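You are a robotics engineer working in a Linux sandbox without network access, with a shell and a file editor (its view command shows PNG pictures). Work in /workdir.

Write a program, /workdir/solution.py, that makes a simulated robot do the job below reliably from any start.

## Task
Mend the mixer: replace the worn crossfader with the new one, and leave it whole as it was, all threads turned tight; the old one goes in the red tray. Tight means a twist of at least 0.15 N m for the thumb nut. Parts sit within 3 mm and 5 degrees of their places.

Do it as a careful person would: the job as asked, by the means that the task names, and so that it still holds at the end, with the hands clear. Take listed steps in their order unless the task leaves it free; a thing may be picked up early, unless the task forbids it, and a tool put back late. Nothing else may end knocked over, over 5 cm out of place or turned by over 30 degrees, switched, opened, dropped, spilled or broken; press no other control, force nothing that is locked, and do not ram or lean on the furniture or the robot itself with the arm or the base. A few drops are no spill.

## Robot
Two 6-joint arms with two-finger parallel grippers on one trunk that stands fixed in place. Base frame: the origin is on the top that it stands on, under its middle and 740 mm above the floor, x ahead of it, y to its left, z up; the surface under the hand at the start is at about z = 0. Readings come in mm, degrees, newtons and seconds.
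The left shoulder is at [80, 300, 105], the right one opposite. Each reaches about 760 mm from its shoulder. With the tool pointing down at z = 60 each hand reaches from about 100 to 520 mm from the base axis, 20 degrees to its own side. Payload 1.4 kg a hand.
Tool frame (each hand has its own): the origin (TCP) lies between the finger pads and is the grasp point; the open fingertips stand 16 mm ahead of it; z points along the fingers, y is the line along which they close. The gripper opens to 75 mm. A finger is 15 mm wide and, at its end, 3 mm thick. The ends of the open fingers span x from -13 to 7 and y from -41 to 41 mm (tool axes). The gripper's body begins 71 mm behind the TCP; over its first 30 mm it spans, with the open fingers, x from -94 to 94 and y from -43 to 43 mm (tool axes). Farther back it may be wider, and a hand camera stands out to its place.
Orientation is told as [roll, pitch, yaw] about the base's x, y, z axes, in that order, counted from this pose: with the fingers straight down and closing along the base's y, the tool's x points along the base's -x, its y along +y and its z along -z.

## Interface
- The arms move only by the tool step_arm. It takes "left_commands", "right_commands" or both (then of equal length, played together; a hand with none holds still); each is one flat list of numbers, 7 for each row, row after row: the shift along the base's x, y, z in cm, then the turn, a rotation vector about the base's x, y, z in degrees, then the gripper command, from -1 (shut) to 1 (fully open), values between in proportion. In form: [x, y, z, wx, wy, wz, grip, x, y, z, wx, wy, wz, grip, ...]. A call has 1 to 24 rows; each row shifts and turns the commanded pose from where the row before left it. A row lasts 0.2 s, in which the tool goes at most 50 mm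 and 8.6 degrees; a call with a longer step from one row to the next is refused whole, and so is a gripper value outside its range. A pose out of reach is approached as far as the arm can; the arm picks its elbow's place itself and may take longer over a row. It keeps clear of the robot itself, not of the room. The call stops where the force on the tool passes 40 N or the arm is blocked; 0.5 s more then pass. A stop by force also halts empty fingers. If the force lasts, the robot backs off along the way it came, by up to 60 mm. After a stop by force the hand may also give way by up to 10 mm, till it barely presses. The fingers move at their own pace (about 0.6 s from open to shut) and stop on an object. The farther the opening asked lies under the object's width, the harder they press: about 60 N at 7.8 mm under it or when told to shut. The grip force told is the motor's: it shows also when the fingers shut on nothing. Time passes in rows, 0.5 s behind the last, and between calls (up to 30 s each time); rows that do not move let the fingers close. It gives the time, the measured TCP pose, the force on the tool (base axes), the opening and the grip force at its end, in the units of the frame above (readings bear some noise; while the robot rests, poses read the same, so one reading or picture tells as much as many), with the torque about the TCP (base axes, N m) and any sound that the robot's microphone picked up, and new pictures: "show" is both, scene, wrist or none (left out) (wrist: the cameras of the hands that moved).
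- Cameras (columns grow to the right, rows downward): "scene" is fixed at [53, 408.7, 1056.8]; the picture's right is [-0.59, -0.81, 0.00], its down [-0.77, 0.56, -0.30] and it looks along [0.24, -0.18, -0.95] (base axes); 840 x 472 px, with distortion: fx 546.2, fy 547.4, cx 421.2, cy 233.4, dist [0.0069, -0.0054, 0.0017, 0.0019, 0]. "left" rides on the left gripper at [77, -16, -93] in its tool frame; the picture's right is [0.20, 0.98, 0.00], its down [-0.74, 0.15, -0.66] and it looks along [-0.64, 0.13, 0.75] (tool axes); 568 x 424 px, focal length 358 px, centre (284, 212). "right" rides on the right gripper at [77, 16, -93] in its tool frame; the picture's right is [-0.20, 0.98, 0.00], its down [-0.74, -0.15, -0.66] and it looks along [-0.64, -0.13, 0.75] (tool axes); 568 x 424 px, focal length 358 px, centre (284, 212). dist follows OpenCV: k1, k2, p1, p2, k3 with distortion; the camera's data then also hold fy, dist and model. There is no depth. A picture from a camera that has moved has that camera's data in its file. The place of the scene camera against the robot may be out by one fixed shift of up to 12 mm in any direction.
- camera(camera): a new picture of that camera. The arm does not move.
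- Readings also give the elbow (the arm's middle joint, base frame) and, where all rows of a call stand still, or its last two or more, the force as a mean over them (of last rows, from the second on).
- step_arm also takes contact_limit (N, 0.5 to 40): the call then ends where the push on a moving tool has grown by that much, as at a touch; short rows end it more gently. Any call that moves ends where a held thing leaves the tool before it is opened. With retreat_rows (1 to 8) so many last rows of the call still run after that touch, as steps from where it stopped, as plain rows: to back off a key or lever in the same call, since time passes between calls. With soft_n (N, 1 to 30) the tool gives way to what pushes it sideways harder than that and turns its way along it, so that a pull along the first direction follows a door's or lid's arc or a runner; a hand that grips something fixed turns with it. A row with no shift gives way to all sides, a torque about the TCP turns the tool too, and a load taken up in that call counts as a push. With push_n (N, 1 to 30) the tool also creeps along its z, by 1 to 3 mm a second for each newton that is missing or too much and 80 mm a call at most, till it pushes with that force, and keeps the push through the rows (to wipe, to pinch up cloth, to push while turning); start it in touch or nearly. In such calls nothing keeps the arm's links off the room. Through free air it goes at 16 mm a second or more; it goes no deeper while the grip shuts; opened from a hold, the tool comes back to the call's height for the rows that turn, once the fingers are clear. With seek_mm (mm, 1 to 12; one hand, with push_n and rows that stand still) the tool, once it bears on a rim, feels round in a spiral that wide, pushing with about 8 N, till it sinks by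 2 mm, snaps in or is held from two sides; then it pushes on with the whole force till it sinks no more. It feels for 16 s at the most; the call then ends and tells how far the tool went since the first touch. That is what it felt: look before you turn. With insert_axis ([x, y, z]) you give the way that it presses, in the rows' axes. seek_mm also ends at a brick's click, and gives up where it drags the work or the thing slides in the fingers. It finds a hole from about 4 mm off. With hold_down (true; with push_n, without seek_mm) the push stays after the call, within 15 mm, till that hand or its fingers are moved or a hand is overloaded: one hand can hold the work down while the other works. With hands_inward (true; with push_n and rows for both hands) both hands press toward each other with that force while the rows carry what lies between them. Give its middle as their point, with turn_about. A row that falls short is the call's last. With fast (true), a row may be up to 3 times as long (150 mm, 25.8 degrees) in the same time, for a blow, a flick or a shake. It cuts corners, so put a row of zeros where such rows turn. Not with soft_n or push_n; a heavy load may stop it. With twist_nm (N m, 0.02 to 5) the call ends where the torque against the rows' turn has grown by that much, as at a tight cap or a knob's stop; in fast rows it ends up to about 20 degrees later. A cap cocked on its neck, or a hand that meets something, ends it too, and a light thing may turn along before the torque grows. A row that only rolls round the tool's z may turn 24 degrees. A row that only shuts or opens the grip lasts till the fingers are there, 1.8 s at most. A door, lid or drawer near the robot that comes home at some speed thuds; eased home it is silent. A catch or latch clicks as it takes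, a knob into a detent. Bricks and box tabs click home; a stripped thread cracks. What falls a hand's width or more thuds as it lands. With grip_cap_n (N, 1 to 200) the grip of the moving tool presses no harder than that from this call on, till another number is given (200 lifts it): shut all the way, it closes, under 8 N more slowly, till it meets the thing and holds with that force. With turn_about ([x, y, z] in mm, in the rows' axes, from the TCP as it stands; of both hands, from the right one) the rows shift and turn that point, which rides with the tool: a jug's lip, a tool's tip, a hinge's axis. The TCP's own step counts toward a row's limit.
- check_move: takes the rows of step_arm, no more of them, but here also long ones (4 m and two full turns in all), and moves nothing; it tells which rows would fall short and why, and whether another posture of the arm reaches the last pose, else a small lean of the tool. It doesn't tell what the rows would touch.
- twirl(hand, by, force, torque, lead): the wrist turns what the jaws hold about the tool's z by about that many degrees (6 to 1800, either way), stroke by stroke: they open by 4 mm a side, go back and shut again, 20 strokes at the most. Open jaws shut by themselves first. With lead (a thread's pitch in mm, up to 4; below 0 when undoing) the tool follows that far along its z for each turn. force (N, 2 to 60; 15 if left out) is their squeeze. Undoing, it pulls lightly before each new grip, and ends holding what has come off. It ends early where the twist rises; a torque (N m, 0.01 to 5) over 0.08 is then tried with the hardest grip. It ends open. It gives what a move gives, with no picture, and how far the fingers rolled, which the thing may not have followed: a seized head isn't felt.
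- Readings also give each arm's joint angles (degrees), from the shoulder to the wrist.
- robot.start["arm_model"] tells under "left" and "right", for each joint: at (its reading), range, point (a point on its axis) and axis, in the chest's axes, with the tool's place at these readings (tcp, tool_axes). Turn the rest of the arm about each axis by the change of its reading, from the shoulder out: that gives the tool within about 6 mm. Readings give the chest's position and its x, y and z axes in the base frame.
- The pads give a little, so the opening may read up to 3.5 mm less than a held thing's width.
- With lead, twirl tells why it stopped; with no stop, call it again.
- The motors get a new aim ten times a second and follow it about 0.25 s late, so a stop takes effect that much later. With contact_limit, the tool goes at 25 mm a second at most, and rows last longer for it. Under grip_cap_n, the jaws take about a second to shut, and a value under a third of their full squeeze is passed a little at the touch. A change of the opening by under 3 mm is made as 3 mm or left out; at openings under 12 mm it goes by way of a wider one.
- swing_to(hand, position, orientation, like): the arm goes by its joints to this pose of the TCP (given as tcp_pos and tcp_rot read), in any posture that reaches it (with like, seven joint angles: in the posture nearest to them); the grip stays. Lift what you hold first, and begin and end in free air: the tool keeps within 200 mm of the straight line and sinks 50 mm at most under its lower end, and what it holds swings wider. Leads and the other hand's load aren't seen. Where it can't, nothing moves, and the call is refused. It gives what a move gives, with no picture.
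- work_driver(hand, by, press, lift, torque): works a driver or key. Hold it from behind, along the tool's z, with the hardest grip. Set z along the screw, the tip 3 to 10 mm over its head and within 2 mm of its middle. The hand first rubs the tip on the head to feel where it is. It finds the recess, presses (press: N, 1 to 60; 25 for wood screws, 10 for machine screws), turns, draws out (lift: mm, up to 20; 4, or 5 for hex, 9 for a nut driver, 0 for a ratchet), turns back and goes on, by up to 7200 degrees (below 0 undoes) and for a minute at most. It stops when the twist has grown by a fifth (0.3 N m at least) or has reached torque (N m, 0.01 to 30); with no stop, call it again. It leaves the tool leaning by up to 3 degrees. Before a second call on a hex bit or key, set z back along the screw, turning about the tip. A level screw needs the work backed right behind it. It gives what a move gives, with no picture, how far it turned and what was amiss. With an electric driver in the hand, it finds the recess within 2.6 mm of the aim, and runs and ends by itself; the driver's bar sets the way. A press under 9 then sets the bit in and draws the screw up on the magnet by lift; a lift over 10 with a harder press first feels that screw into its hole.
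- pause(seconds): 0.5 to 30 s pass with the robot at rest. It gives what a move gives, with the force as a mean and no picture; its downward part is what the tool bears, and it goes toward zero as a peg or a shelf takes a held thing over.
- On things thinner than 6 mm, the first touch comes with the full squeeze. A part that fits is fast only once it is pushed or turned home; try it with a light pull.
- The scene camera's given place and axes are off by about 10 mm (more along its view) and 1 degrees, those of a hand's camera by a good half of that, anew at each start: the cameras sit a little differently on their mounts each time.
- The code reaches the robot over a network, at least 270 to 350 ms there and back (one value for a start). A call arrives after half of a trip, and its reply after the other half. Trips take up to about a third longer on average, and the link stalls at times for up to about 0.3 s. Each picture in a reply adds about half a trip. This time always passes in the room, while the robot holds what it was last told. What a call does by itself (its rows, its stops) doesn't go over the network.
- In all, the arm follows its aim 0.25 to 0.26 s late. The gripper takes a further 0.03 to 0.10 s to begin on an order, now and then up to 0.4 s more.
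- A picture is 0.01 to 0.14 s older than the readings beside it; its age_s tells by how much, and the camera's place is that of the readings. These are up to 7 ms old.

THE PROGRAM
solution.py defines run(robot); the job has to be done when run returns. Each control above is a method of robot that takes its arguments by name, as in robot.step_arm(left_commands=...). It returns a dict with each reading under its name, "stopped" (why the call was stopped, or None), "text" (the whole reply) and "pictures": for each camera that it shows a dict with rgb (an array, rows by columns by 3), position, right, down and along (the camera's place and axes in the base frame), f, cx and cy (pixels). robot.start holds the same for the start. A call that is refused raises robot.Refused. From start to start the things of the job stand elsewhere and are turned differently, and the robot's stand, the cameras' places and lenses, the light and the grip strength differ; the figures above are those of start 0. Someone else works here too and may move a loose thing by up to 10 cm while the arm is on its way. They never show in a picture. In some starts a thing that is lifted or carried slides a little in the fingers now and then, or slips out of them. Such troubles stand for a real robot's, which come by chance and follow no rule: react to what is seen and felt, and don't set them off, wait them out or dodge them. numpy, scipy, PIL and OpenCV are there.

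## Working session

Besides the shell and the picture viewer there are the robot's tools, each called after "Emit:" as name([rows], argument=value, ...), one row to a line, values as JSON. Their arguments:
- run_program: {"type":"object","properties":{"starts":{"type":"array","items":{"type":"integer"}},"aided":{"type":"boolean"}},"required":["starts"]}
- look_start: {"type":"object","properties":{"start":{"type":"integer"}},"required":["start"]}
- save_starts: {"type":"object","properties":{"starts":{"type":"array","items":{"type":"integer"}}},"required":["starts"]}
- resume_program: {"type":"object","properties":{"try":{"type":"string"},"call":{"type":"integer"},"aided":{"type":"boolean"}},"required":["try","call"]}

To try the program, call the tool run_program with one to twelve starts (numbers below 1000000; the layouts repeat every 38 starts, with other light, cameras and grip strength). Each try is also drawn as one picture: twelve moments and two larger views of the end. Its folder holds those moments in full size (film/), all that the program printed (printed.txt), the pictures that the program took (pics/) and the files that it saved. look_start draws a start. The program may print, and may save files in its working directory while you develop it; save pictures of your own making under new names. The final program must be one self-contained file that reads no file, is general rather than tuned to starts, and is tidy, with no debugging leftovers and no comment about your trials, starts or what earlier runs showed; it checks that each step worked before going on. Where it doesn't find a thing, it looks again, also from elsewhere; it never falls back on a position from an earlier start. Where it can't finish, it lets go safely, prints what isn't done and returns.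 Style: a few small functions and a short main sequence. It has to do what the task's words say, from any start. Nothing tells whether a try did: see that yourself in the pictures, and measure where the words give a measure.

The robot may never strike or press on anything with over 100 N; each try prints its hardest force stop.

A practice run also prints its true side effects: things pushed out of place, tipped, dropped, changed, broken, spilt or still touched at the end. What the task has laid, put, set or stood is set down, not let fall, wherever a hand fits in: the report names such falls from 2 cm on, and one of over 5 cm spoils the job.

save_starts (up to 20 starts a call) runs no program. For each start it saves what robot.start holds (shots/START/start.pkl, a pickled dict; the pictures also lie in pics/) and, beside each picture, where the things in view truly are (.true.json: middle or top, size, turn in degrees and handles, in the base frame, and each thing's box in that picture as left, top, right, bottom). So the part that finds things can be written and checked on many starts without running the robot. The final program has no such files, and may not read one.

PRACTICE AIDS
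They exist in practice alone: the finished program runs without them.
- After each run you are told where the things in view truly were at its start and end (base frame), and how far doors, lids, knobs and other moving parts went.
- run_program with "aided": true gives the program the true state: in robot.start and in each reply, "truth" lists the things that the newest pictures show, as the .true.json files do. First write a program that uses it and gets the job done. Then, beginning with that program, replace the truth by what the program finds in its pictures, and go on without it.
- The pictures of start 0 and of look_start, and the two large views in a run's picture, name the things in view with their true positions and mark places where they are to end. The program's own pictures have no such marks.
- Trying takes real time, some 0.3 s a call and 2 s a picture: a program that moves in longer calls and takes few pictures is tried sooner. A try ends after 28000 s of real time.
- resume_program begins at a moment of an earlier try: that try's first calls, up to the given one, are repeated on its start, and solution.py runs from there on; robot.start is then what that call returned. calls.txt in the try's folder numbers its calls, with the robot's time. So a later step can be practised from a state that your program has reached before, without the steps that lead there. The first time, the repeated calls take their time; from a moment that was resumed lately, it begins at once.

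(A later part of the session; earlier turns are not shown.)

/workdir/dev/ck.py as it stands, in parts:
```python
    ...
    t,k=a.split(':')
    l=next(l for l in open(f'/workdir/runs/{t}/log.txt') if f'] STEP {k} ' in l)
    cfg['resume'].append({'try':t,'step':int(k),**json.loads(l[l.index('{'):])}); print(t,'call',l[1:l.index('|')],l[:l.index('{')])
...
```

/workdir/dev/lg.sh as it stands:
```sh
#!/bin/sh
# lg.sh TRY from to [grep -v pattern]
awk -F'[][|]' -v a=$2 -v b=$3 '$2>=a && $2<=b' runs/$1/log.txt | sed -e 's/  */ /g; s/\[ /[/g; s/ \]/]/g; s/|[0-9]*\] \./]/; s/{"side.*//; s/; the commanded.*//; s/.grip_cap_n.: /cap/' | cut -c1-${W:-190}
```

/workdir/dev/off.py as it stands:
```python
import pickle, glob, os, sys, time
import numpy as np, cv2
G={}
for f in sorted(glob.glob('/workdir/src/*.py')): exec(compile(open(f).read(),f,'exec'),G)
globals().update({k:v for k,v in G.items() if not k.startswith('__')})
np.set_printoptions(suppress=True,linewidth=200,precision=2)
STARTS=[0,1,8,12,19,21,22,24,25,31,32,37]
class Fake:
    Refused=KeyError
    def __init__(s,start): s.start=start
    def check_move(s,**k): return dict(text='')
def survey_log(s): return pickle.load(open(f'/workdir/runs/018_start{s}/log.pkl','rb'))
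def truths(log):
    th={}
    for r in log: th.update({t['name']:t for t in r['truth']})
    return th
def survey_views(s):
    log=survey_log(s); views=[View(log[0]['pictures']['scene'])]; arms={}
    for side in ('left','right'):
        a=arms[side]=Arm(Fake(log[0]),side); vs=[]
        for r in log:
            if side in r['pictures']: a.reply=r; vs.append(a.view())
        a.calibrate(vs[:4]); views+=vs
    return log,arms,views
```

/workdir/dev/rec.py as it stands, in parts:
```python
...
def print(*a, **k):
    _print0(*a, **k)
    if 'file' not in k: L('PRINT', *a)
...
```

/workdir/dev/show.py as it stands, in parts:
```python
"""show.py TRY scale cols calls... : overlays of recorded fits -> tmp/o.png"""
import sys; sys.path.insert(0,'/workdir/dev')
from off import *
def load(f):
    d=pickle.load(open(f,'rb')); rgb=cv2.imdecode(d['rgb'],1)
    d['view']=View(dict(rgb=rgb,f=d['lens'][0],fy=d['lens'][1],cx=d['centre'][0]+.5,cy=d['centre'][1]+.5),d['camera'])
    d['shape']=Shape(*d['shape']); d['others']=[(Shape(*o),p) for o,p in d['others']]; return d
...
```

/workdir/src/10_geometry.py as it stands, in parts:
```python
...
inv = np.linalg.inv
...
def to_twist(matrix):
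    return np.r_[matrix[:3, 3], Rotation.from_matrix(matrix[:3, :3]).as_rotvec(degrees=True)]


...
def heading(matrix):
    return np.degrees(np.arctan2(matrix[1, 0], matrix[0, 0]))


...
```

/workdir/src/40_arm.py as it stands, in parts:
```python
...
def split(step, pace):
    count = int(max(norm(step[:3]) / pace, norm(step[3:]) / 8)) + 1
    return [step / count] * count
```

```bash
cd /workdir && W=200 sh dev/lg.sh 028_start24 364 410
```

```text
[364] r 6 d [0. 0. 50.] [0. -0. 0.] -> [343.4 -272.4 106.] [-1.9 2.5 -40.1] gap 37.1 F [-2. -0.2 -1.5] Tz -0.03 PIC 
[364|1049] STEP 9 lay_on face plate 
[366|1049] plan face plate w11.6 lean0 to [363. -246.8 55.6] roll -67->-21
[368] r 24 d [-45.3 -169.6 55.2] [1. 0.4 80.8] -> [301.7 -440. 161.9] [1. 2.2 40.8] gap 30.0 F [0. 0.1 0.5] Tz -0.03 
[369] r 15 d [0.6 -7.5 -79.5] [0.9 2. 3.8] -> [300. -448.8 82.8] [3. 3.1 44.9] gap 30.0 F [-0.3 -0.4 0.] Tz -0.03 PIC 
[369|1060] find face plate 1 (array([352.2, -524.8, -11.3]), -45)
[369|1060] locate face plate at [352.2 -524.8 -11.3] up [-0.1 0.1 1.] hd -45 truth [([365.0, -525.0, 11.0], -43.0)]
[370] r 14 d [-10.7 -10. -40.4] [8.4 -7.6 -0.4] -> [289. -458.9 42.8] [3.7 -7.9 44.5] gap 30.0 F [0.1 0.4 0.4] Tz -0.02 PIC 
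[370|1065] track face plate True q=0.42 moved [3.4 1.3 -1.8 -1.6 2.2 0.3] merit=0.85 miss [66.6 -64.6 -55.9]
[371] r 13 d [6. 5.5 -26.5] [-1.4 1.9 0.2] -> [294.6 -454. 18.3] [3.9 -5.6 44.5] gap 30.0 F [-0.2 -0.9 1.1] Tz 0.01 PIC 
[371|1068] track face plate True q=0.40 moved [1.4 0.1 0.4 -0.8 0.6 0.] merit=0.88 miss [62.3 -69.4 -31.]
[372] r 11 d [2. 1.1 -2.] [-0.7 0.7 0.2] -> [295.1 -454. 18.3] [4. -4.2 44.5] gap 30.0 F [0.5 0.5 1.9] Tz -0.02 PIC 
[372|1072] track face plate True q=0.54 moved [-0.5 -1. 2.6 -2.9 2.9 -0.1] merit=0.89 miss [61.3 -70.4 -28.3]
[373] r 11 d [2.5 1.7 -0.] [-2.7 2.5 0.1] -> [297. -453.3 18.2] [3.7 -0.1 44.7] gap 30.0 F [-2. -0.1 2.4] Tz -0.01 PIC 
[373|1075] track face plate True q=0.57 moved [0. -0.7 1.4 -0.9 0.5 0.2] merit=0.89 miss [59.4 -71.8 -26.8]
[374] r 1 d [0. 0. 0.] [0. 0. 0.] -> [297.9 -453.5 17.8] [3.5 -0.4 44.8] gap 11.7 F [0. 0. 2.6] Tz -0.02 {cap200} 
[375] r 6 d [0. 0. 55.] [0. -0. -0.] -> [290.7 -446.6 62.1] [6.5 -0.3 44.7] gap 11.7 F [1.6 -1.3 -2.4] Tz -0.01 
[376|1079] plan face plate w11.6 lean0 to [363. -246.8 55.6] roll -70->-21
[378] r 24 d [6.8 266.7 69.3] [-3.6 -1.1 5.1] -> [301.9 -181.6 133.4] [2.5 1.3 49.9] gap 11.7 F [0. 0.2 -2.9] Tz -0.05 
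[379] r 3 d [0.3 0.2 -0.1] [-0.1 -0.3 -0.1] -> [302.2 -181.2 133.3] [2.3 1.2 49.8] gap 11.7 F [-0.5 -0.9 -2.3] Tz -0.03 PIC 
[379|1087] inspect face plate q=0.62 moved [-1. -0.6 0.5 -0.3 0.5 0.]
[380] r 13 d [23.3 -22.9 -11.2] [0.6 0.1 -0.1] -> [325.3 -204.4 122.2] [2.7 0.9 49.6] gap 11.7 F [-0.5 -0.4 -2.6] Tz 0.01 PIC 
[380|1091] track face plate True q=0.79 moved [-5.7 -6.9 -2.2 -1.2 -0.8 0.] merit=0.95 miss [64. -67.9 -25.1]
[380|1091] inspect face plate q=0.63 moved [-1. -0.6 0.5 -0.3 0.5 -0.]
[381] r 13 d [-18.9 7. -13.3] [-1.1 -0.9 0.1] -> [306.2 -197.1 109.2] [1.4 1.1 49.8] gap 11.7 F [0.7 0.9 -2.6] Tz 0.02 PIC 
[381|1095] track face plate True q=0.80 moved [0.1 -3.8 1.6 -0.2 0.6 -0.] merit=0.91 miss [64.6 -68. -22.9]
[381|1095] inspect face plate q=0.62 moved [-0.9 -0.5 0.3 -0.3 0.5 -0.1]
[382] r 12 d [-11.9 8.2 -7.7] [-0.3 0.6 -0.1] -> [294.3 -189.1 101.3] [1.8 1.7 49.7] gap 11.7 F [0.5 0.6 -2.3] Tz 0.0 PIC 
[382|1098] track face plate True q=0.72 moved [0.4 -0.9 0.1 -0.1 0.1 0.2] merit=0.80 miss [64.3 -68.2 -23.6]
[382|1098] inspect face plate q=0.66 moved [-1. -0.5 0.5 -0.3 0.5 -0.1]
[383] r 11 d [0.4 -0.9 0.1] [-0.1 -0.1 0.3] -> [294.1 -190.5 101.3] [1.6 1.8 50.] gap 11.7 F [-0.6 -0.7 -3.] Tz 0.01 PIC 
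[383|1102] track face plate True q=0.68 moved [0.3 -0.2 0. 0. -0.1 0.] merit=0.83 miss [64.5 -68. -23.1]
[383|1102] inspect face plate q=0.63 moved [-0.8 -0.5 0.4 -0.3 0.5 -0.1]
[384] r 11 d [0.7 0.2 0.2] [0. -0.1 -0.] -> [295.1 -190. 102.1] [1.4 1.6 50.1] gap 11.7 F [-0.5 -0.6 -2.7] Tz 0.01 PIC 
[384|1105] track face plate True q=0.75 moved [-0.7 0.8 0.2 -0.1 -0.1 -0.1] merit=0.77 miss [64.9 -67.8 -23.]
[384|1105] inspect face plate q=0.62 moved [-0.9 -0.5 0.3 -0.2 0.5 -0.1]
[385] r 11 d [-1. 0.7 -0.6] [-0.1 0.2 -0.2] -> [294.6 -189.5 101.5] [1.5 1.9 49.6] gap 11.7 F [0.3 -0.5 -3.2] Tz -0.02 PIC 
[385|1109] track face plate True q=0.69 moved [-0.3 -0.1 0.3 -0. 0.2 -0.2] merit=0.75 miss [64.2 -68.4 -23.2]
[385|1109] inspect face plate q=0.62 moved [-0.7 -0.4 0.2 -0.3 0.5 -0.1]
[386] r 5 d [0. 0. -8.] [0. 0. 0.] -> [295.3 -189.2 96.1] [1.4 1.5 49.6] gap 11.7 F [1.9 1. -1.7] Tz -0.02 
[387] r 20 d [-0. 0. 0.] [0. 0. 0.] -> [294. -191. 95.8] [1.3 1.9 49.9] gap 11.7 F [0.3 -0.4 -2.4] Tz 0.03 
[388] r 10 d [0. 0. -29.] [0. 0. 0.] -> [294. -191.2 93.2] [-0.3 0.8 49.9] gap 11.7 F [2.1 4.1 16.3] Tz -0.06 
[389] r 7 d [0. 0. 37.] [0. 0. 0.] -> [293.8 -191. 103.6] [0.6 1.3 49.7] gap 11.7 F [-2.6 -0.4 -3.7] Tz -0.01 
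[390] r 11 d [-0.7 0.6 -1.4] [0.1 1.1 0.] -> [294. -188.6 99.7] [2.4 2.4 50.] gap 11.7 F [0.4 0.5 -2.8] Tz 0.0 PIC 
[390|1124] track face plate True q=0.74 moved [1.3 0.2 -0.3 0.1 0. 0.1] merit=0.88 miss [64.3 -67.9 -24.7]
[390|1124] inspect face plate q=0.90 moved [3.3 4.8 -0.1 -2.7 2.8 0.1]
[391] r 11 d [-3.9 -7. 2.3] [2.3 -3.2 -0.3] -> [289.7 -196.1 101.7] [1.6 -1.3 49.5] gap 11.7 F [-0.3 0.5 -2.6] Tz -0.01 PIC 
[391|1128] track face plate True q=0.62 moved [0.5 -0.8 -1.7 0.3 0. 0.1] merit=0.89 miss [68.3 -63.2 -23.7]
[391|1128] inspect face plate q=0.64 moved [-0.3 0.3 0.1 -2.8 2.7 -0.1]
[392] r 11 d [4.4 3.7 -0.8] [0.4 -0.1 0.5] -> [293.8 -192.9 100.8] [1.7 -1.6 49.9] gap 11.7 F [0. 0.4 -2.3] Tz 0.02 PIC 
[392|1131] track face plate True q=0.64 moved [-0.2 -0.1 0. 0.1 -0. -0.] merit=0.81 miss [65.1 -67.2 -23.8]
[392|1131] inspect face plate q=0.61 moved [-3. -3.5 -1.3 -2.9 2.3 -0.5]
[393] r 11 d [2.8 4.2 1.6] [0.3 0.4 0.4] -> [296.8 -187.6 102.6] [2.3 -1.6 50.3] gap 11.7 F [-0.3 -0.1 -3.] Tz -0.03 PIC 
[393|1135] track face plate True q=0.63 moved [2.3 1.1 -1. 0. -0.2 0.4] merit=0.74 miss [62.5 -70.9 -25.6]
[393|1135] inspect face plate q=0.59 moved [2.5 3.5 1.2 -2.1 2.5 0.]
[394] r 5 d [0. 0. -8.] [0. 0. 0.] -> [296.2 -187.9 96.7] [2.2 -1.7 50.4] gap 11.7 F [0.7 1.2 -1.5] Tz -0.01 
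[395] r 20 d [-0. 0. 0.] [0. 0. 0.] -> [297.1 -189.7 95.1] [1.8 -1.6 50.6] gap 11.7 F [-0.4 -0.8 -2.4] Tz -0.05 
[396] r 10 d [0. 0. -29.] [0. 0. 0.] -> [297.6 -190.2 93.4] [0.2 -2.8 50.6] gap 12.1 F [2.3 5.2 17.2] Tz -0.04 
[397] r 7 d [0. 0. 37.] [0. 0. 0.] -> [296. -189.3 104.2] [1.7 -1.6 50.4] gap 11.7 F [-1.3 0. -4.4] Tz -0.04 
[398] r 11 d [-1.1 -3.3 -5.7] [-0.5 -0. -0.2] -> [295.4 -191.3 97.3] [1.9 -1.2 50.5] gap 11.7 F [0.4 -0.1 -2.1] Tz 0.0 PIC 
[398|1150] track face plate True q=0.77 moved [-0.3 -0.1 0.1 -0. 0.1 -0.3] merit=0.89 miss [68.5 -63. -23.7]
[398|1150] inspect face plate q=0.61 moved [-2.3 -3. -1.4 -4.9 4. -0.3]
[399] r 11 d [4.5 5.4 4.1] [2.4 -1.9 -0.2] -> [299.4 -186.4 101.] [2.1 -3.9 49.9] gap 11.7 F [-0.3 -0.3 -2.7] Tz 0.01 PIC 
[399|1154] track face plate True q=0.55 moved [2.6 0.3 -1.5 0.2 -0. 0.2] merit=0.75 miss [62.7 -70.7 -25.7]
[399|1154] inspect face plate q=0.90 moved [3.7 5.2 -0. -4.7 4.6 0.3]
[400] r 11 d [-3.3 -7.8 -2.6] [0.2 -0.9 -0.] -> [295.5 -195. 99.] [1.4 -4.5 49.9] gap 11.7 F [-0.3 0.4 -3.] Tz 0.0 PIC 
[400|1158] track face plate True q=0.81 moved [-5.7 0.8 1.7 -0.2 0. -0.4] merit=0.85 miss [69.6 -61.9 -23.9]
[400|1158] inspect face plate q=0.54 moved [3.1 4.5 2. -6.5 4.5 -1.7]
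[401] r 11 d [-3.9 2.9 -1.2] [1.8 0.3 1.5] -> [292.2 -192.2 98.5] [2.7 -5.8 51.1] gap 11.7 F [-0.9 -0.9 -2.3] Tz 0.01 PIC 
[401|1161] track face plate True q=0.77 moved [0.7 -0. -0.3 0.1 0.3 0.1] merit=0.87 miss [68.3 -63.2 -21.7]
[401|1161] inspect face plate q=0.38 moved [-0.8 -1. -1. -1. 2.1 1.]
[402] r 5 d [0. 0. -8.] [0. 0. 0.] -> [293.7 -193.7 95.5] [2.1 -5.7 51.1] gap 11.7 F [2.1 0.7 3.3] Tz 0.01 
[403] r 20 d [-0. 0. 0.] [0. 0. 0.] -> [292.7 -192.8 95.8] [2.1 -6. 51.2] gap 11.7 F [0.7 -0.3 2.7] Tz 0.01 
[404] r 10 d [0. 0. -29.] [0. 0. 0.] -> [293.6 -192.9 88.1] [1. -7.5 51.1] gap 11.7 F [-0.7 1.7 19.] Tz -0.09 
[405] r 7 d [0. 0. 37.] [0. 0. 0.] -> [291.1 -193. 98.7] [2.4 -5.8 51.1] gap 11.7 F [-2.1 -0.3 -4.] Tz 0.02 
[406] r 11 d [0.7 -2.1 -0.7] [0.3 0.6 0.3] -> [292.1 -194.5 96.6] [3.6 -5.5 51.3] gap 11.7 F [-2.5 0.1 -2.6] Tz 0.0 PIC 
[406|1177] track face plate True q=0.75 moved [-0.3 -0.2 0.5 -0.1 0.2 -0.3] merit=0.85 miss [68.2 -62.7 -23.1]
[406|1177] inspect face plate q=0.34 moved [-2.7 -2.9 -4.2 -6.3 5.6 0.7]
[407] r 11 d [-0.1 -0.4 1.9] [-0.3 -0.4 -0.3] -> [292. -194.5 97.8] [3.1 -5.6 51.] gap 11.7 F [0.5 -0.7 -2.7] Tz 0.0 PIC 
[407|1180] track face plate True q=0.76 moved [-0.3 0.7 -0.1 0.1 -0.1 0.2] merit=0.86 miss [68. -63.2 -22.3]
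[407|1180] inspect face plate q=0.33 moved [-2.3 -2.5 -4.7 -6.5 5.4 0.3]
[408] r 11 d [-0.6 0. 0.7] [0. 0. 0.2] -> [291.1 -194.7 98.7] [3.2 -5.5 51.2] gap 11.7 F [-0.2 0.2 -2.6] Tz -0.05 PIC 
[408|1184] track face plate True q=0.77 moved [0.2 -0.7 -0.1 0. -0.1 -0.1] merit=0.87 miss [68.2 -63. -22.5]
[408|1184] inspect face plate q=0.33 moved [-2.7 -2.9 -4. -6.7 5.5 0.2]
[409] r 11 d [0.5 -0.4 -0.3] [0.1 -0.2 -0.] -> [292.5 -194.8 99.1] [3.2 -5.8 51.2] gap 11.7 F [1. -0.4 -2.2] Tz -0.02 PIC 
[409|1187] track face plate True q=0.78 moved [-0. -0.1 -0. -0. 0. -0.1] merit=0.87 miss [68.3 -62.9 -22.5]
[409|1187] inspect face plate q=0.33 moved [-2.3 -2.5 -4.6 -6.6 5.4 0.2]
[410] r 5 d [0. 0. -8.] [0. 0. 0.] -> [293.2 -194.5 93.5] [3. -6.1 51.2] gap 11.7 F [0. 0.9 -0.8] Tz 0.05 
```

```bash
cd /workdir; python3 dev/show.py 028_start24 1.3 2 380_t 381_t 385_t 385_i
```

```text
(no output)
```

View /workdir/tmp/o.png

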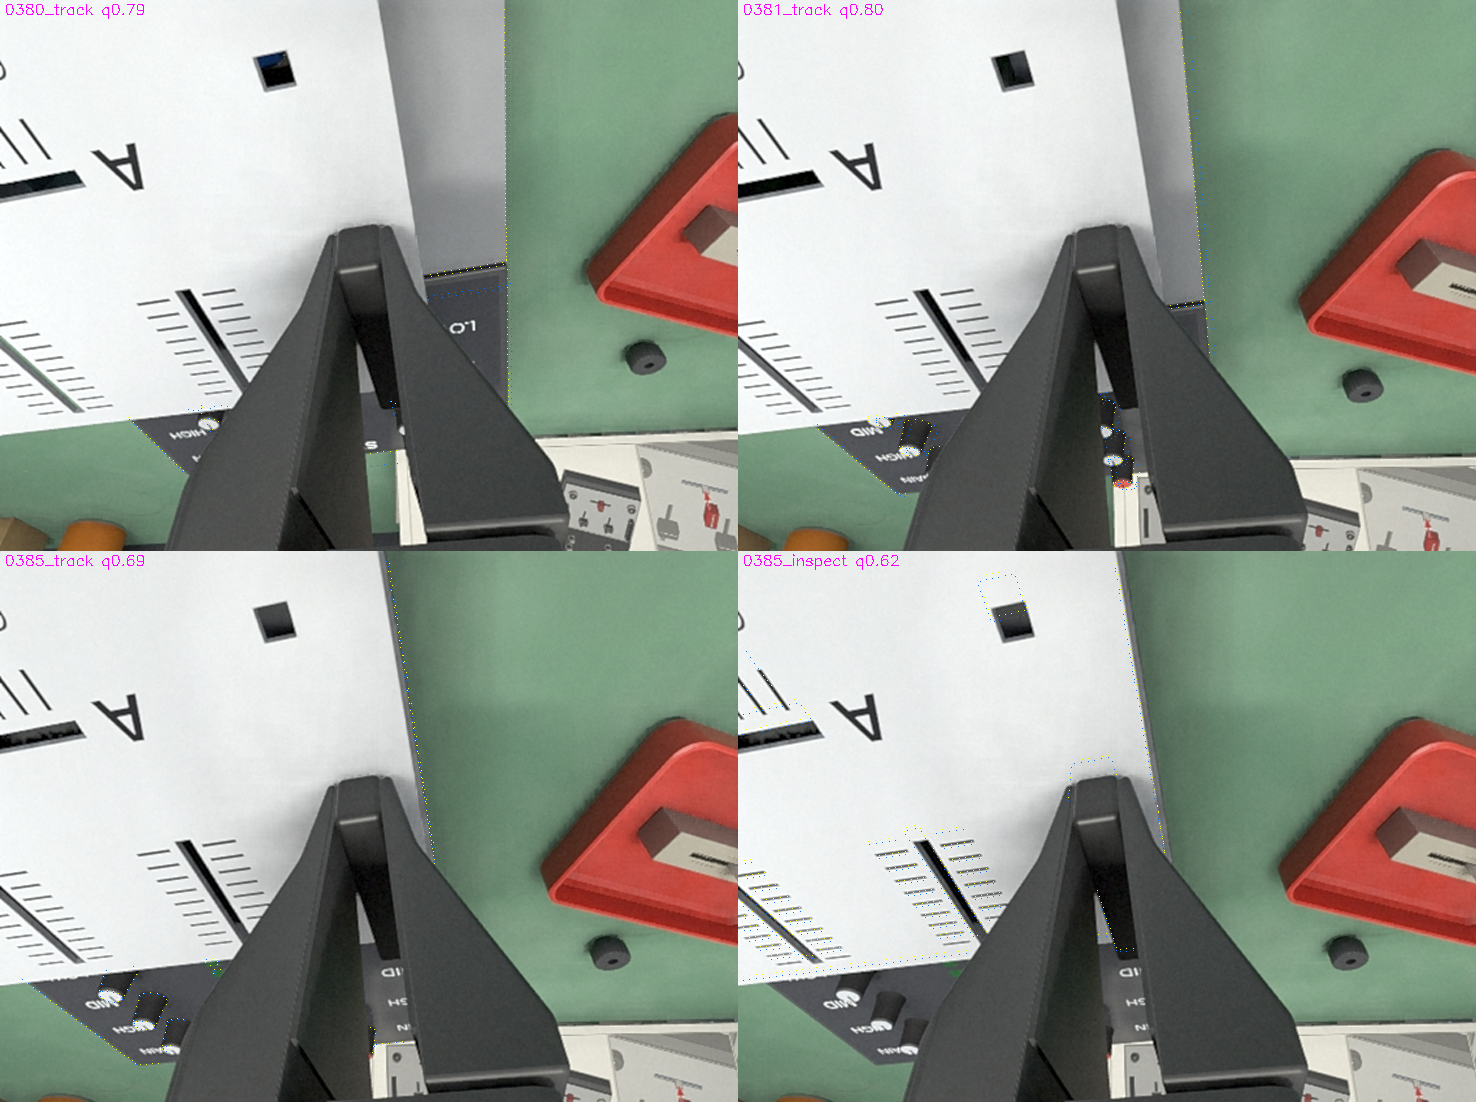

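```bash
cd /workdir && W=170 sh dev/lg.sh 028_start37 392 420 | grep -v "^\[[0-9]*\] r" ; python3 dev/show.py 028_start24 0.9 3 370_t 371_t 373_t 028_start37:398_t 028_start37:399_t  028_start37:407_t
```

```text
[392|1020] STEP 9 lay_on face plate 
[394|1020] plan face plate w11.6 lean10 to [428.8 -159.4 57.7] roll 74->-1
[398|1035] find face plate 1 (array([203.3, -484.9, -1.7]), -30)
[398|1035] locate face plate at [203.3 -484.9 -1.7] up [0. -0. 1.] hd -30 truth [([203.0, -473.0, 11.0], -29.0)]
[399|1040] track face plate True q=0.84 moved [-1.6 1.4 -0.2 0. -0. -0.2] merit=0.94 miss [-90.2 32.6 -48.3]
[400|1043] track face plate True q=0.81 moved [-0.4 0.4 0.2 -0. 0. 0.1] merit=0.91 miss [-88.3 36.5 -26.4]
[401|1046] track face plate True q=0.80 moved [0.1 0.3 0. -0.1 -0. 0.1] merit=0.91 miss [-88.1 36.6 -25.6]
[402|1050] track face plate True q=0.82 moved [-0.3 -0.5 -0.1 -0. 0. -0.1] merit=0.91 miss [-86.8 35. -25.4]
[405|1053] plan face plate w11.6 lean10 to [428.8 -159.4 57.7] roll 74->-1
[409|1067] inspect face plate q=0.86 moved [-0.6 0.4 0.2 0.3 0.2 -0.2]
[410|1070] track face plate True q=0.60 moved [1.8 -0. 2.3 0.5 -0. -0.] merit=0.59 miss [65.5 -68.3 -20.4]
[410|1070] inspect face plate q=0.88 moved [-0.6 0.5 0.2 0.3 0.2 -0.3]
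[411|1074] track face plate True q=0.56 moved [-1.6 1.8 0.2 -0.1 0.1 0.3] merit=0.46 miss [65.3 -68.5 -20.4]
[411|1074] inspect face plate q=0.87 moved [-0.6 0.5 0.2 0.3 0.2 -0.3]
[412|1078] track face plate False q=0.11 moved [-1.8 -3.2 -0.4 -0. -0.1 0.7] merit=0.22 miss [66. -68. -20.2]
[412|1078] inspect face plate q=0.87 moved [-0.6 0.4 0.2 0.3 0.2 -0.3]
[413|1081] track face plate True q=0.47 moved [2.5 2.6 1.4 0.3 0.5 -0.2] merit=0.60 miss [65.8 -68.1 -20.2]
[413|1081] inspect face plate q=0.86 moved [-0.6 0.5 0.1 0.3 0.2 -0.3]
[414|1085] track face plate True q=0.47 moved [2.7 1.2 1.1 -0.1 0.2 -0.1] merit=0.51 miss [65.2 -68.3 -21.6]
[414|1085] inspect face plate q=0.85 moved [-0.6 0.4 0.2 0.4 0.2 -0.3]
[415|1088] track face plate True q=0.46 moved [3. 1.8 1.3 0. 0.3 -0.1] merit=0.46 miss [65.4 -68. -21.8]
[415|1088] inspect face plate q=0.86 moved [-0.6 0.4 0.2 0.4 0.2 -0.3]
[420|1103] track face plate True q=0.47 moved [0.7 1.5 0.4 0.1 0.2 0.2] merit=0.46 miss [64.9 -68.5 -22.]
[420|1103] inspect face plate q=0.88 moved [-0.7 0.4 0.1 0.8 -0.5 -0.4]
```

View /workdir/tmp/o.png

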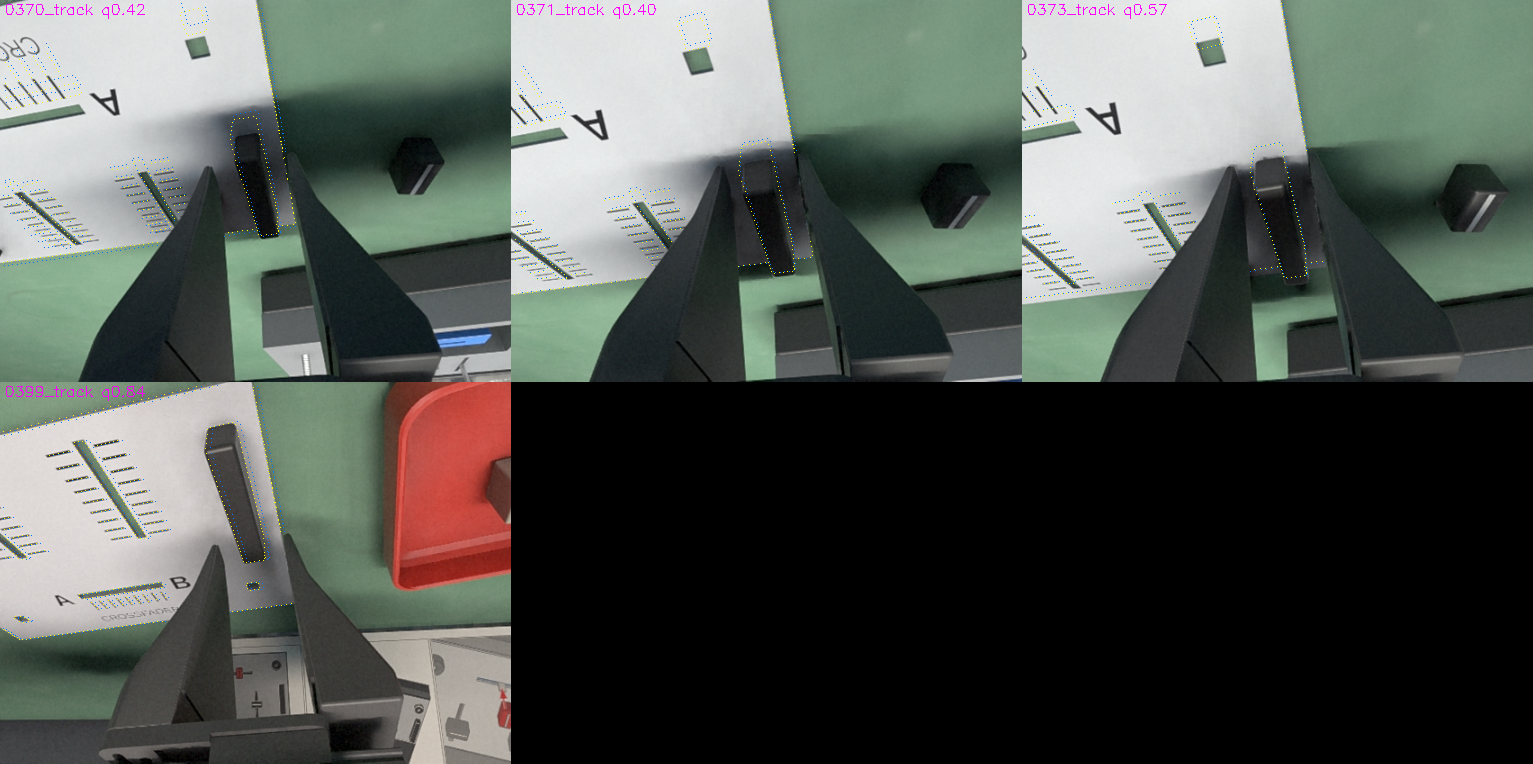

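```bash
cd /workdir && python3 dev/show.py 028_start37 0.9 3 409_i 410_t 411_t 412_t 413_t 415_t; W=170 sh dev/lg.sh 028_start37 403 420 | grep "^\[[0-9]*\] r"
```

```text
[403] r 1 d [0. 0. 0.] [0. 0. 0.] -> [288.1 -518.2 23.6] [2.3 -12.1 -120.4] gap 11.7 F [0.1 -0.9 -0.4] Tz 0.09 {cap200} 
[404] r 6 d [0. 0. 55.] [0. -0. 0.] -> [290.2 -520. 71.2] [2.5 -12.1 -120.6] gap 11.7 F [-1.6 2.3 -4.1] Tz -0.02 
[407] r 24 d [110.2 252.7 66.2] [1.1 1.6 96.3] -> [399.6 -263.1 139.4] [1.1 -10.3 -24.1] gap 11.7 F [1.2 0.2 -1.9] Tz -0.03 
[408] r 24 d [-37.8 176.7 -9.5] [-1. -1.7 59.8] -> [355.3 -86.1 127.5] [0.2 -11. 36.4] gap 11.7 F [4.3 2.7 -1.3] Tz 0.02 
[409] r 1 d [0. 0. 0.] [0. 0. 0.] -> [355.6 -86.4 127.3] [0.2 -11. 36.3] gap 11.7 F [0.8 1.1 -2.2] Tz 0.03 PIC 
[410] r 14 d [29.4 -30.4 -6.] [-0.4 -1.8 -0.1] -> [384.3 -117.2 121.6] [-0.9 -12.3 36.5] gap 11.7 F [-0.7 -0.1 -2.8] Tz -0.01 PIC 
[411] r 12 d [-8.9 12.8 -8.] [0.1 -0.2 -0.] -> [375.4 -103.6 112.2] [-0.9 -12.4 36.3] gap 11.7 F [1.1 0.9 -3.3] Tz 0.02 PIC 
[412] r 12 d [-13.2 13.6 -8.6] [-0. -0. 0.5] -> [363.2 -90.1 104.2] [-1.1 -12.4 36.9] gap 11.7 F [1. 0.2 -2.8] Tz 0.03 PIC 
[413] r 11 d [-1. 0.1 -0.6] [0.1 0.1 -0.1] -> [361.8 -90.4 103.5] [-1.1 -12.3 36.8] gap 11.7 F [1.1 0.8 -2.5] Tz 0.02 PIC 
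[414] r 11 d [3.5 3. 2.4] [0.5 0.5 -0.2] -> [364.8 -87.1 107.] [-0.2 -12.5 36.2] gap 11.7 F [-0.3 0.5 -2.] Tz 0.0 PIC 
[415] r 11 d [3.5 1.1 0.] [-0.5 0.3 0.1] -> [368.8 -85.9 106.5] [-0.2 -11.9 36.5] gap 11.7 F [1.2 0.8 -3.] Tz 0.03 PIC 
[416] r 5 d [0. 0. -8.] [0. 0. 0.] -> [369.4 -85.9 99.8] [-0.4 -12.1 36.5] gap 11.7 F [1.3 0.8 -0.9] Tz 0.05 
[417] r 20 d [-0. 0. 0.] [0. 0. 0.] -> [369.6 -86.5 99.2] [-0.5 -12.2 36.5] gap 11.7 F [-0.7 -0.7 -2.3] Tz 0.01 
[418] r 10 d [0. 0. -29.] [0. 0. 0.] -> [369. -86.6 95.5] [-0.6 -14.3 36.5] gap 11.7 F [-1.1 -0.8 9.6] Tz -0.04 
[419] r 7 d [0. 0. 37.] [0. 0. 0.] -> [369.1 -86.9 106.5] [-0.5 -12.2 36.5] gap 11.7 F [-1.3 -1.5 -3.] Tz 0.01 
[420] r 11 d [1.2 1.8 2.1] [-0.1 0.5 -0.3] -> [369.7 -84.4 108.6] [-0.1 -11.4 36.2] gap 11.7 F [1.3 0.5 -3.1] Tz -0.02 PIC 
```

View /workdir/tmp/o.png

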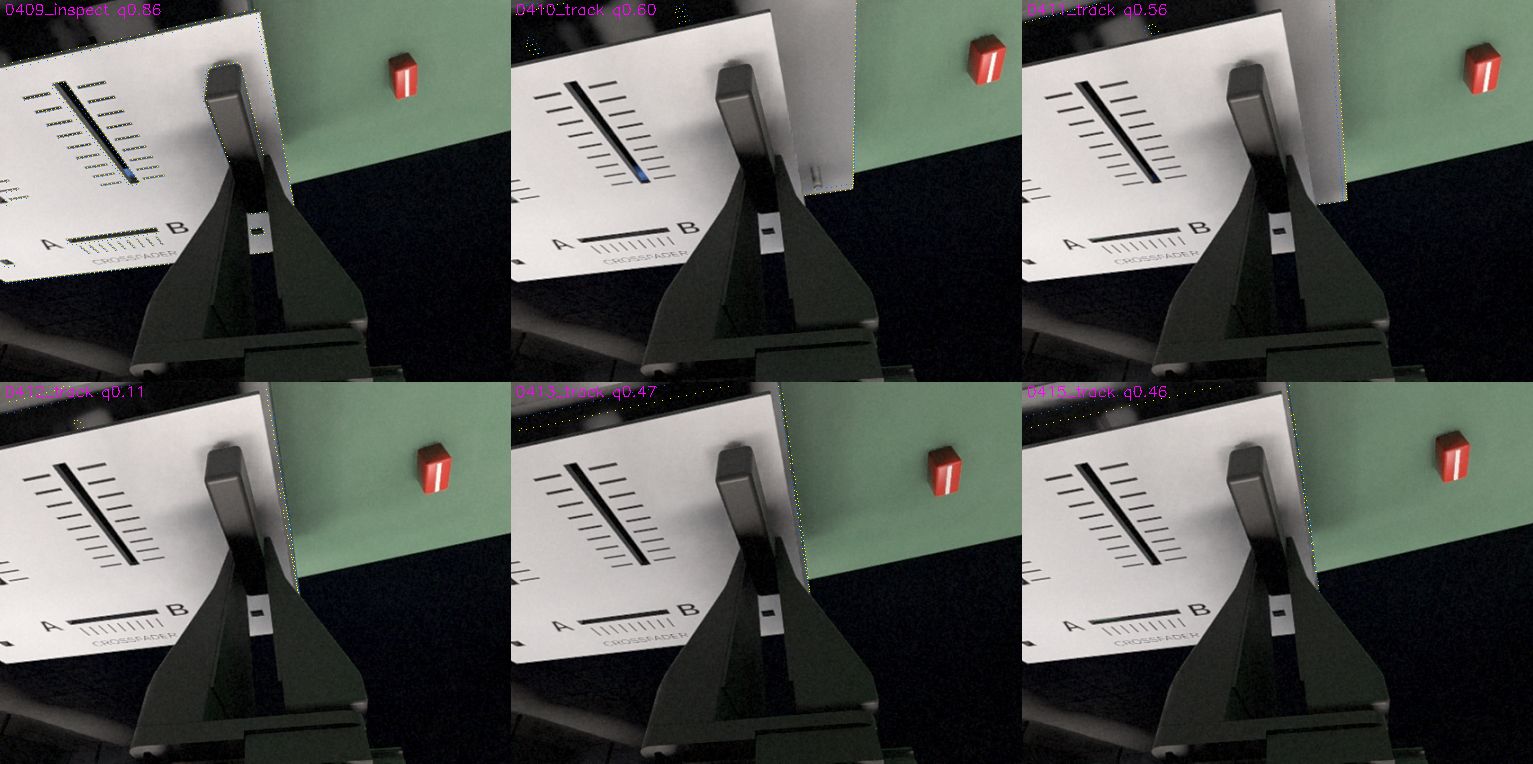

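```bash
cd /workdir && cat dev/off.py | head -60; cat > tmp/q1.py <<'EOF'
import sys,re; sys.path.insert(0,'/workdir/dev')
from show import *
np.set_printoptions(suppress=True,precision=1,linewidth=200)
for t in sys.argv[1:]:
    print('==',t); ref=None; n=0
    for l in open(f'/workdir/runs/{t}/log.txt'):
        if 'STEP' in l: step=int(l.split()[2]); n=0
        if re.search(r'\] track face plate',l) and step in (6,9):
            c=int(l[1:l.index('|')]); d=pickle.load(open(f'/workdir/runs/{t}/fits/{c:04d}_track.pkl','rb'))
            if len(d['shape'][0])<100: continue
            tool=d['others'][0][1]; P=d['place']
            if step==6: ref=P
            n+=1
            if n<8: print(step,c,'q%.2f'%d['q'],'tool in seat',(inv(P)@tool)[:3,3],'hd %.0f'%heading(inv(P)@tool),'place vs ref',to_twist(inv(ref)@P))
EOF
python3 tmp/q1.py 028_start0 028_start1 028_start12 028_start24 028_start37
```

```text
import pickle, glob, os, sys, time
import numpy as np, cv2
G={}
for f in sorted(glob.glob('/workdir/src/*.py')): exec(compile(open(f).read(),f,'exec'),G)
globals().update({k:v for k,v in G.items() if not k.startswith('__')})
np.set_printoptions(suppress=True,linewidth=200,precision=2)
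STARTS=[0,1,8,12,19,21,22,24,25,31,32,37]
class Fake:
    Refused=KeyError
    def __init__(s,start): s.start=start
    def check_move(s,**k): return dict(text='')
def survey_log(s): return pickle.load(open(f'/workdir/runs/018_start{s}/log.pkl','rb'))
def truths(log):
    th={}
    for r in log: th.update({t['name']:t for t in r['truth']})
    return th
def survey_views(s):
    log=survey_log(s); views=[View(log[0]['pictures']['scene'])]; arms={}
    for side in ('left','right'):
        a=arms[side]=Arm(Fake(log[0]),side); vs=[]
        for r in log:
            if side in r['pictures']: a.reply=r; vs.append(a.view())
        a.calibrate(vs[:4]); views+=vs
    return log,arms,views
== 028_start0
6 299 q0.77 tool in seat [93.5  9.  84.4] hd -90 place vs ref [ 0.  0.  0. -0.  0. -0.]
6 300 q0.77 tool in seat [93.6  8.  46.7] hd -90 place vs ref [ 0.  0.  0. -0. -0.  0.]
6 301 q0.69 tool in seat [94.8  8.  21.1] hd -90 place vs ref [-0. -0.  0.  0. -0.  0.]
6 302 q0.68 tool in seat [94.2  9.6 24. ] hd -90 place vs ref [-0. -0.  0.  0. -0.  0.]
6 303 q0.72 tool in seat [93.9  8.7 21. ] hd -90 place vs ref [ 0.  0.  0.  0. -0.  0.]
9 384 q0.78 tool in seat [64.3  7.8 60. ] hd -89 place vs ref [-1.2 -1.6  0.4 -0.3  0.2 -0. ]
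9 385 q0.78 tool in seat [77.4  7.  54.5] hd -90 place vs ref [-1.4 -2.1  1.4 -0.4  0.1 -0. ]
9 386 q0.76 tool in seat [94.   9.1 44.4] hd -89 place vs ref [-1.  -1.5  1.8 -0.3  0.  -0.1]
== 028_start1
6 282 q0.82 tool in seat [-81.7   9.2  79.2] hd -89 place vs ref [ 0.  0.  0.  0. -0.  0.]
6 283 q0.81 tool in seat [-94.1  10.6  47.7] hd -90 place vs ref [-0. -0.  0.  0. -0.  0.]
6 284 q0.75 tool in seat [-94.9   9.7  22.4] hd -90 place vs ref [ 0.  0.  0. -0. -0. -0.]
9 405 q0.81 tool in seat [-59.4   3.5  69.2] hd -90 place vs ref [ 4.2 -9.9  4.  -0.6 -0.2  1.1]
9 406 q0.80 tool in seat [-76.5   8.2  55.3] hd -90 place vs ref [  3.4 -10.8   2.7  -0.6   0.2   0.9]
9 407 q0.77 tool in seat [-93.1  11.   44.8] hd -90 place vs ref [  2.2 -11.6   2.3  -0.7   0.3   1. ]
9 408 q0.78 tool in seat [-94.2   9.2  44.2] hd -90 place vs ref [  2.4 -11.8   2.1  -0.7   0.4   1. ]
== 028_start12
6 309 q0.79 tool in seat [-94.1  15.1  92.1] hd -91 place vs ref [ 0.  0.  0. -0.  0.  0.]
6 310 q0.76 tool in seat [-96.6   8.   47.7] hd -90 place vs ref [ 0.  0.  0. -0. -0.  0.]
6 311 q0.70 tool in seat [-95.7   7.5  21.9] hd -90 place vs ref [ 0. -0.  0.  0. -0. -0.]
6 312 q0.70 tool in seat [-94.2   8.6  22.4] hd -90 place vs ref [ 0.  0.  0.  0.  0. -0.]
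9 405 q0.76 tool in seat [-61.2   7.   62.7] hd -90 place vs ref [-1.2 -1.2  3.2 -0.4  0.1  0.1]
9 406 q0.75 tool in seat [-76.6   6.9  55.1] hd -91 place vs ref [-0.9 -1.5  2.7 -0.5  0.   0.1]
9 407 q0.71 tool in seat [-94.7   7.9  45.6] hd -90 place vs ref [-0.1 -0.9  1.1 -0.6  0.3  0. ]
9 408 q0.69 tool in seat [-95.5   8.1  44. ] hd -90 place vs ref [-0.3 -1.   1.1 -0.6  0.2  0.1]
9 409 q0.71 tool in seat [-94.8   8.9  44.2] hd -90 place vs ref [ 0.2 -0.6  1.4 -0.5  0.3 -0.1]
9 410 q0.69 tool in seat [-93.    8.4  44. ] hd -90 place vs ref [ 0.1 -0.9  1.5 -0.5  0.2  0. ]
9 415 q0.68 tool in seat [-94.9   7.2  44.8] hd -91 place vs ref [-0.3 -1.   1.5 -0.6  0.2  0.1]
== 028_start24
6 275 q0.46 tool in seat [-97.   21.2  92.5] hd -89 place vs ref [ 0. -0. -0.  0.  0.  0.]
6 279 q0.79 tool in seat [-98.1   9.3  81.5] hd -90 place vs ref [ 0. -0.  0.  0. -0. -0.]
6 280 q0.81 tool in seat [-94.9   6.5  47.8] hd -90 place vs ref [-0.  0.  0.  0. -0.  0.]
6 281 q0.76 tool in seat [-94.4   7.4  22. ] hd -90 place vs ref [ 0. -0.  0.  0. -0. -0.]
6 282 q0.75 tool in seat [-94.8   8.9  21.5] hd -90 place vs ref [ 0. -0. -0.  0.  0. -0.]
9 380 q0.79 tool in seat [-58.1  14.1  67.8] hd -90 place vs ref [-2.7  1.9 -1.2  0.5 -0.3 -0.1]
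9 381 q0.80 tool in seat [-79.8  10.2  52.1] hd -90 place vs ref [-0.2 -1.   0.4 -0.1 -0.  -0.1]
9 382 q0.72 tool in seat [-94.8   9.7  43.6] hd -90 place vs ref [ 0.7 -1.5  0.5 -0.2 -0.   0.1]
9 383 q0.68 tool in seat [-94.3   8.5  43.6] hd -90 place vs ref [ 1.1 -1.4  0.5 -0.1 -0.1  0.1]
9 384 q0.75 tool in seat [-92.8   9.2  44.5] hd -90 place vs ref [ 0.  -1.3  0.7 -0.2 -0.2  0. ]
9 385 q0.69 tool in seat [-93.4   9.2  43.4] hd -90 place vs ref [-0.1 -1.6  1.  -0.3 -0.1 -0.2]
9 390 q0.74 tool in seat [-95.3   8.9  41.7] hd -90 place vs ref [ 0.7 -0.6  0.8 -0.3 -0.  -0. ]
== 028_start37
6 314 q0.82 tool in seat [98.1 10.  85.3] hd 90 place vs ref [ 0.  0.  0. -0.  0.  0.]
6 315 q0.74 tool in seat [93.6 12.6 44.7] hd 90 place vs ref [ 0. -0.  0. -0.  0.  0.]
6 316 q0.71 tool in seat [94.3 11.9 22.3] hd 90 place vs ref [-0.  0.  0.  0.  0. -0.]
9 410 q0.60 tool in seat [60.8  9.7 62.7] hd 90 place vs ref [-5.3 -3.   0.6 -0.2  0.7 -0.7]
9 411 q0.56 tool in seat [74.8  8.9 53.1] hd 90 place vs ref [-2.9 -2.8  0.8 -0.1  0.7 -0.4]
9 412 q0.11 tool in seat [94.5  6.5 45.7] hd 90 place vs ref [-4.4  0.6  0.6 -0.1  0.7  0.3]
9 413 q0.47 tool in seat [93.3 16.6 42.7] hd 91 place vs ref [-2.4 -6.4  2.   0.2  0.2 -0.7]
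9 414 q0.47 tool in seat [94.8 15.3 44.9] hd 90 place vs ref [-3.  -9.3  3.   0.3  0.2 -0.8]
9 415 q0.46 tool in seat [93.8 15.3 42.8] hd 91 place vs ref [ -3.4 -12.8   4.2   0.6   0.   -0.9]
9 420 q0.47 tool in seat [93.9 14.8 44.1] hd 90 place vs ref [ -2.6 -14.2   4.5   0.7  -0.2  -0.7]
```

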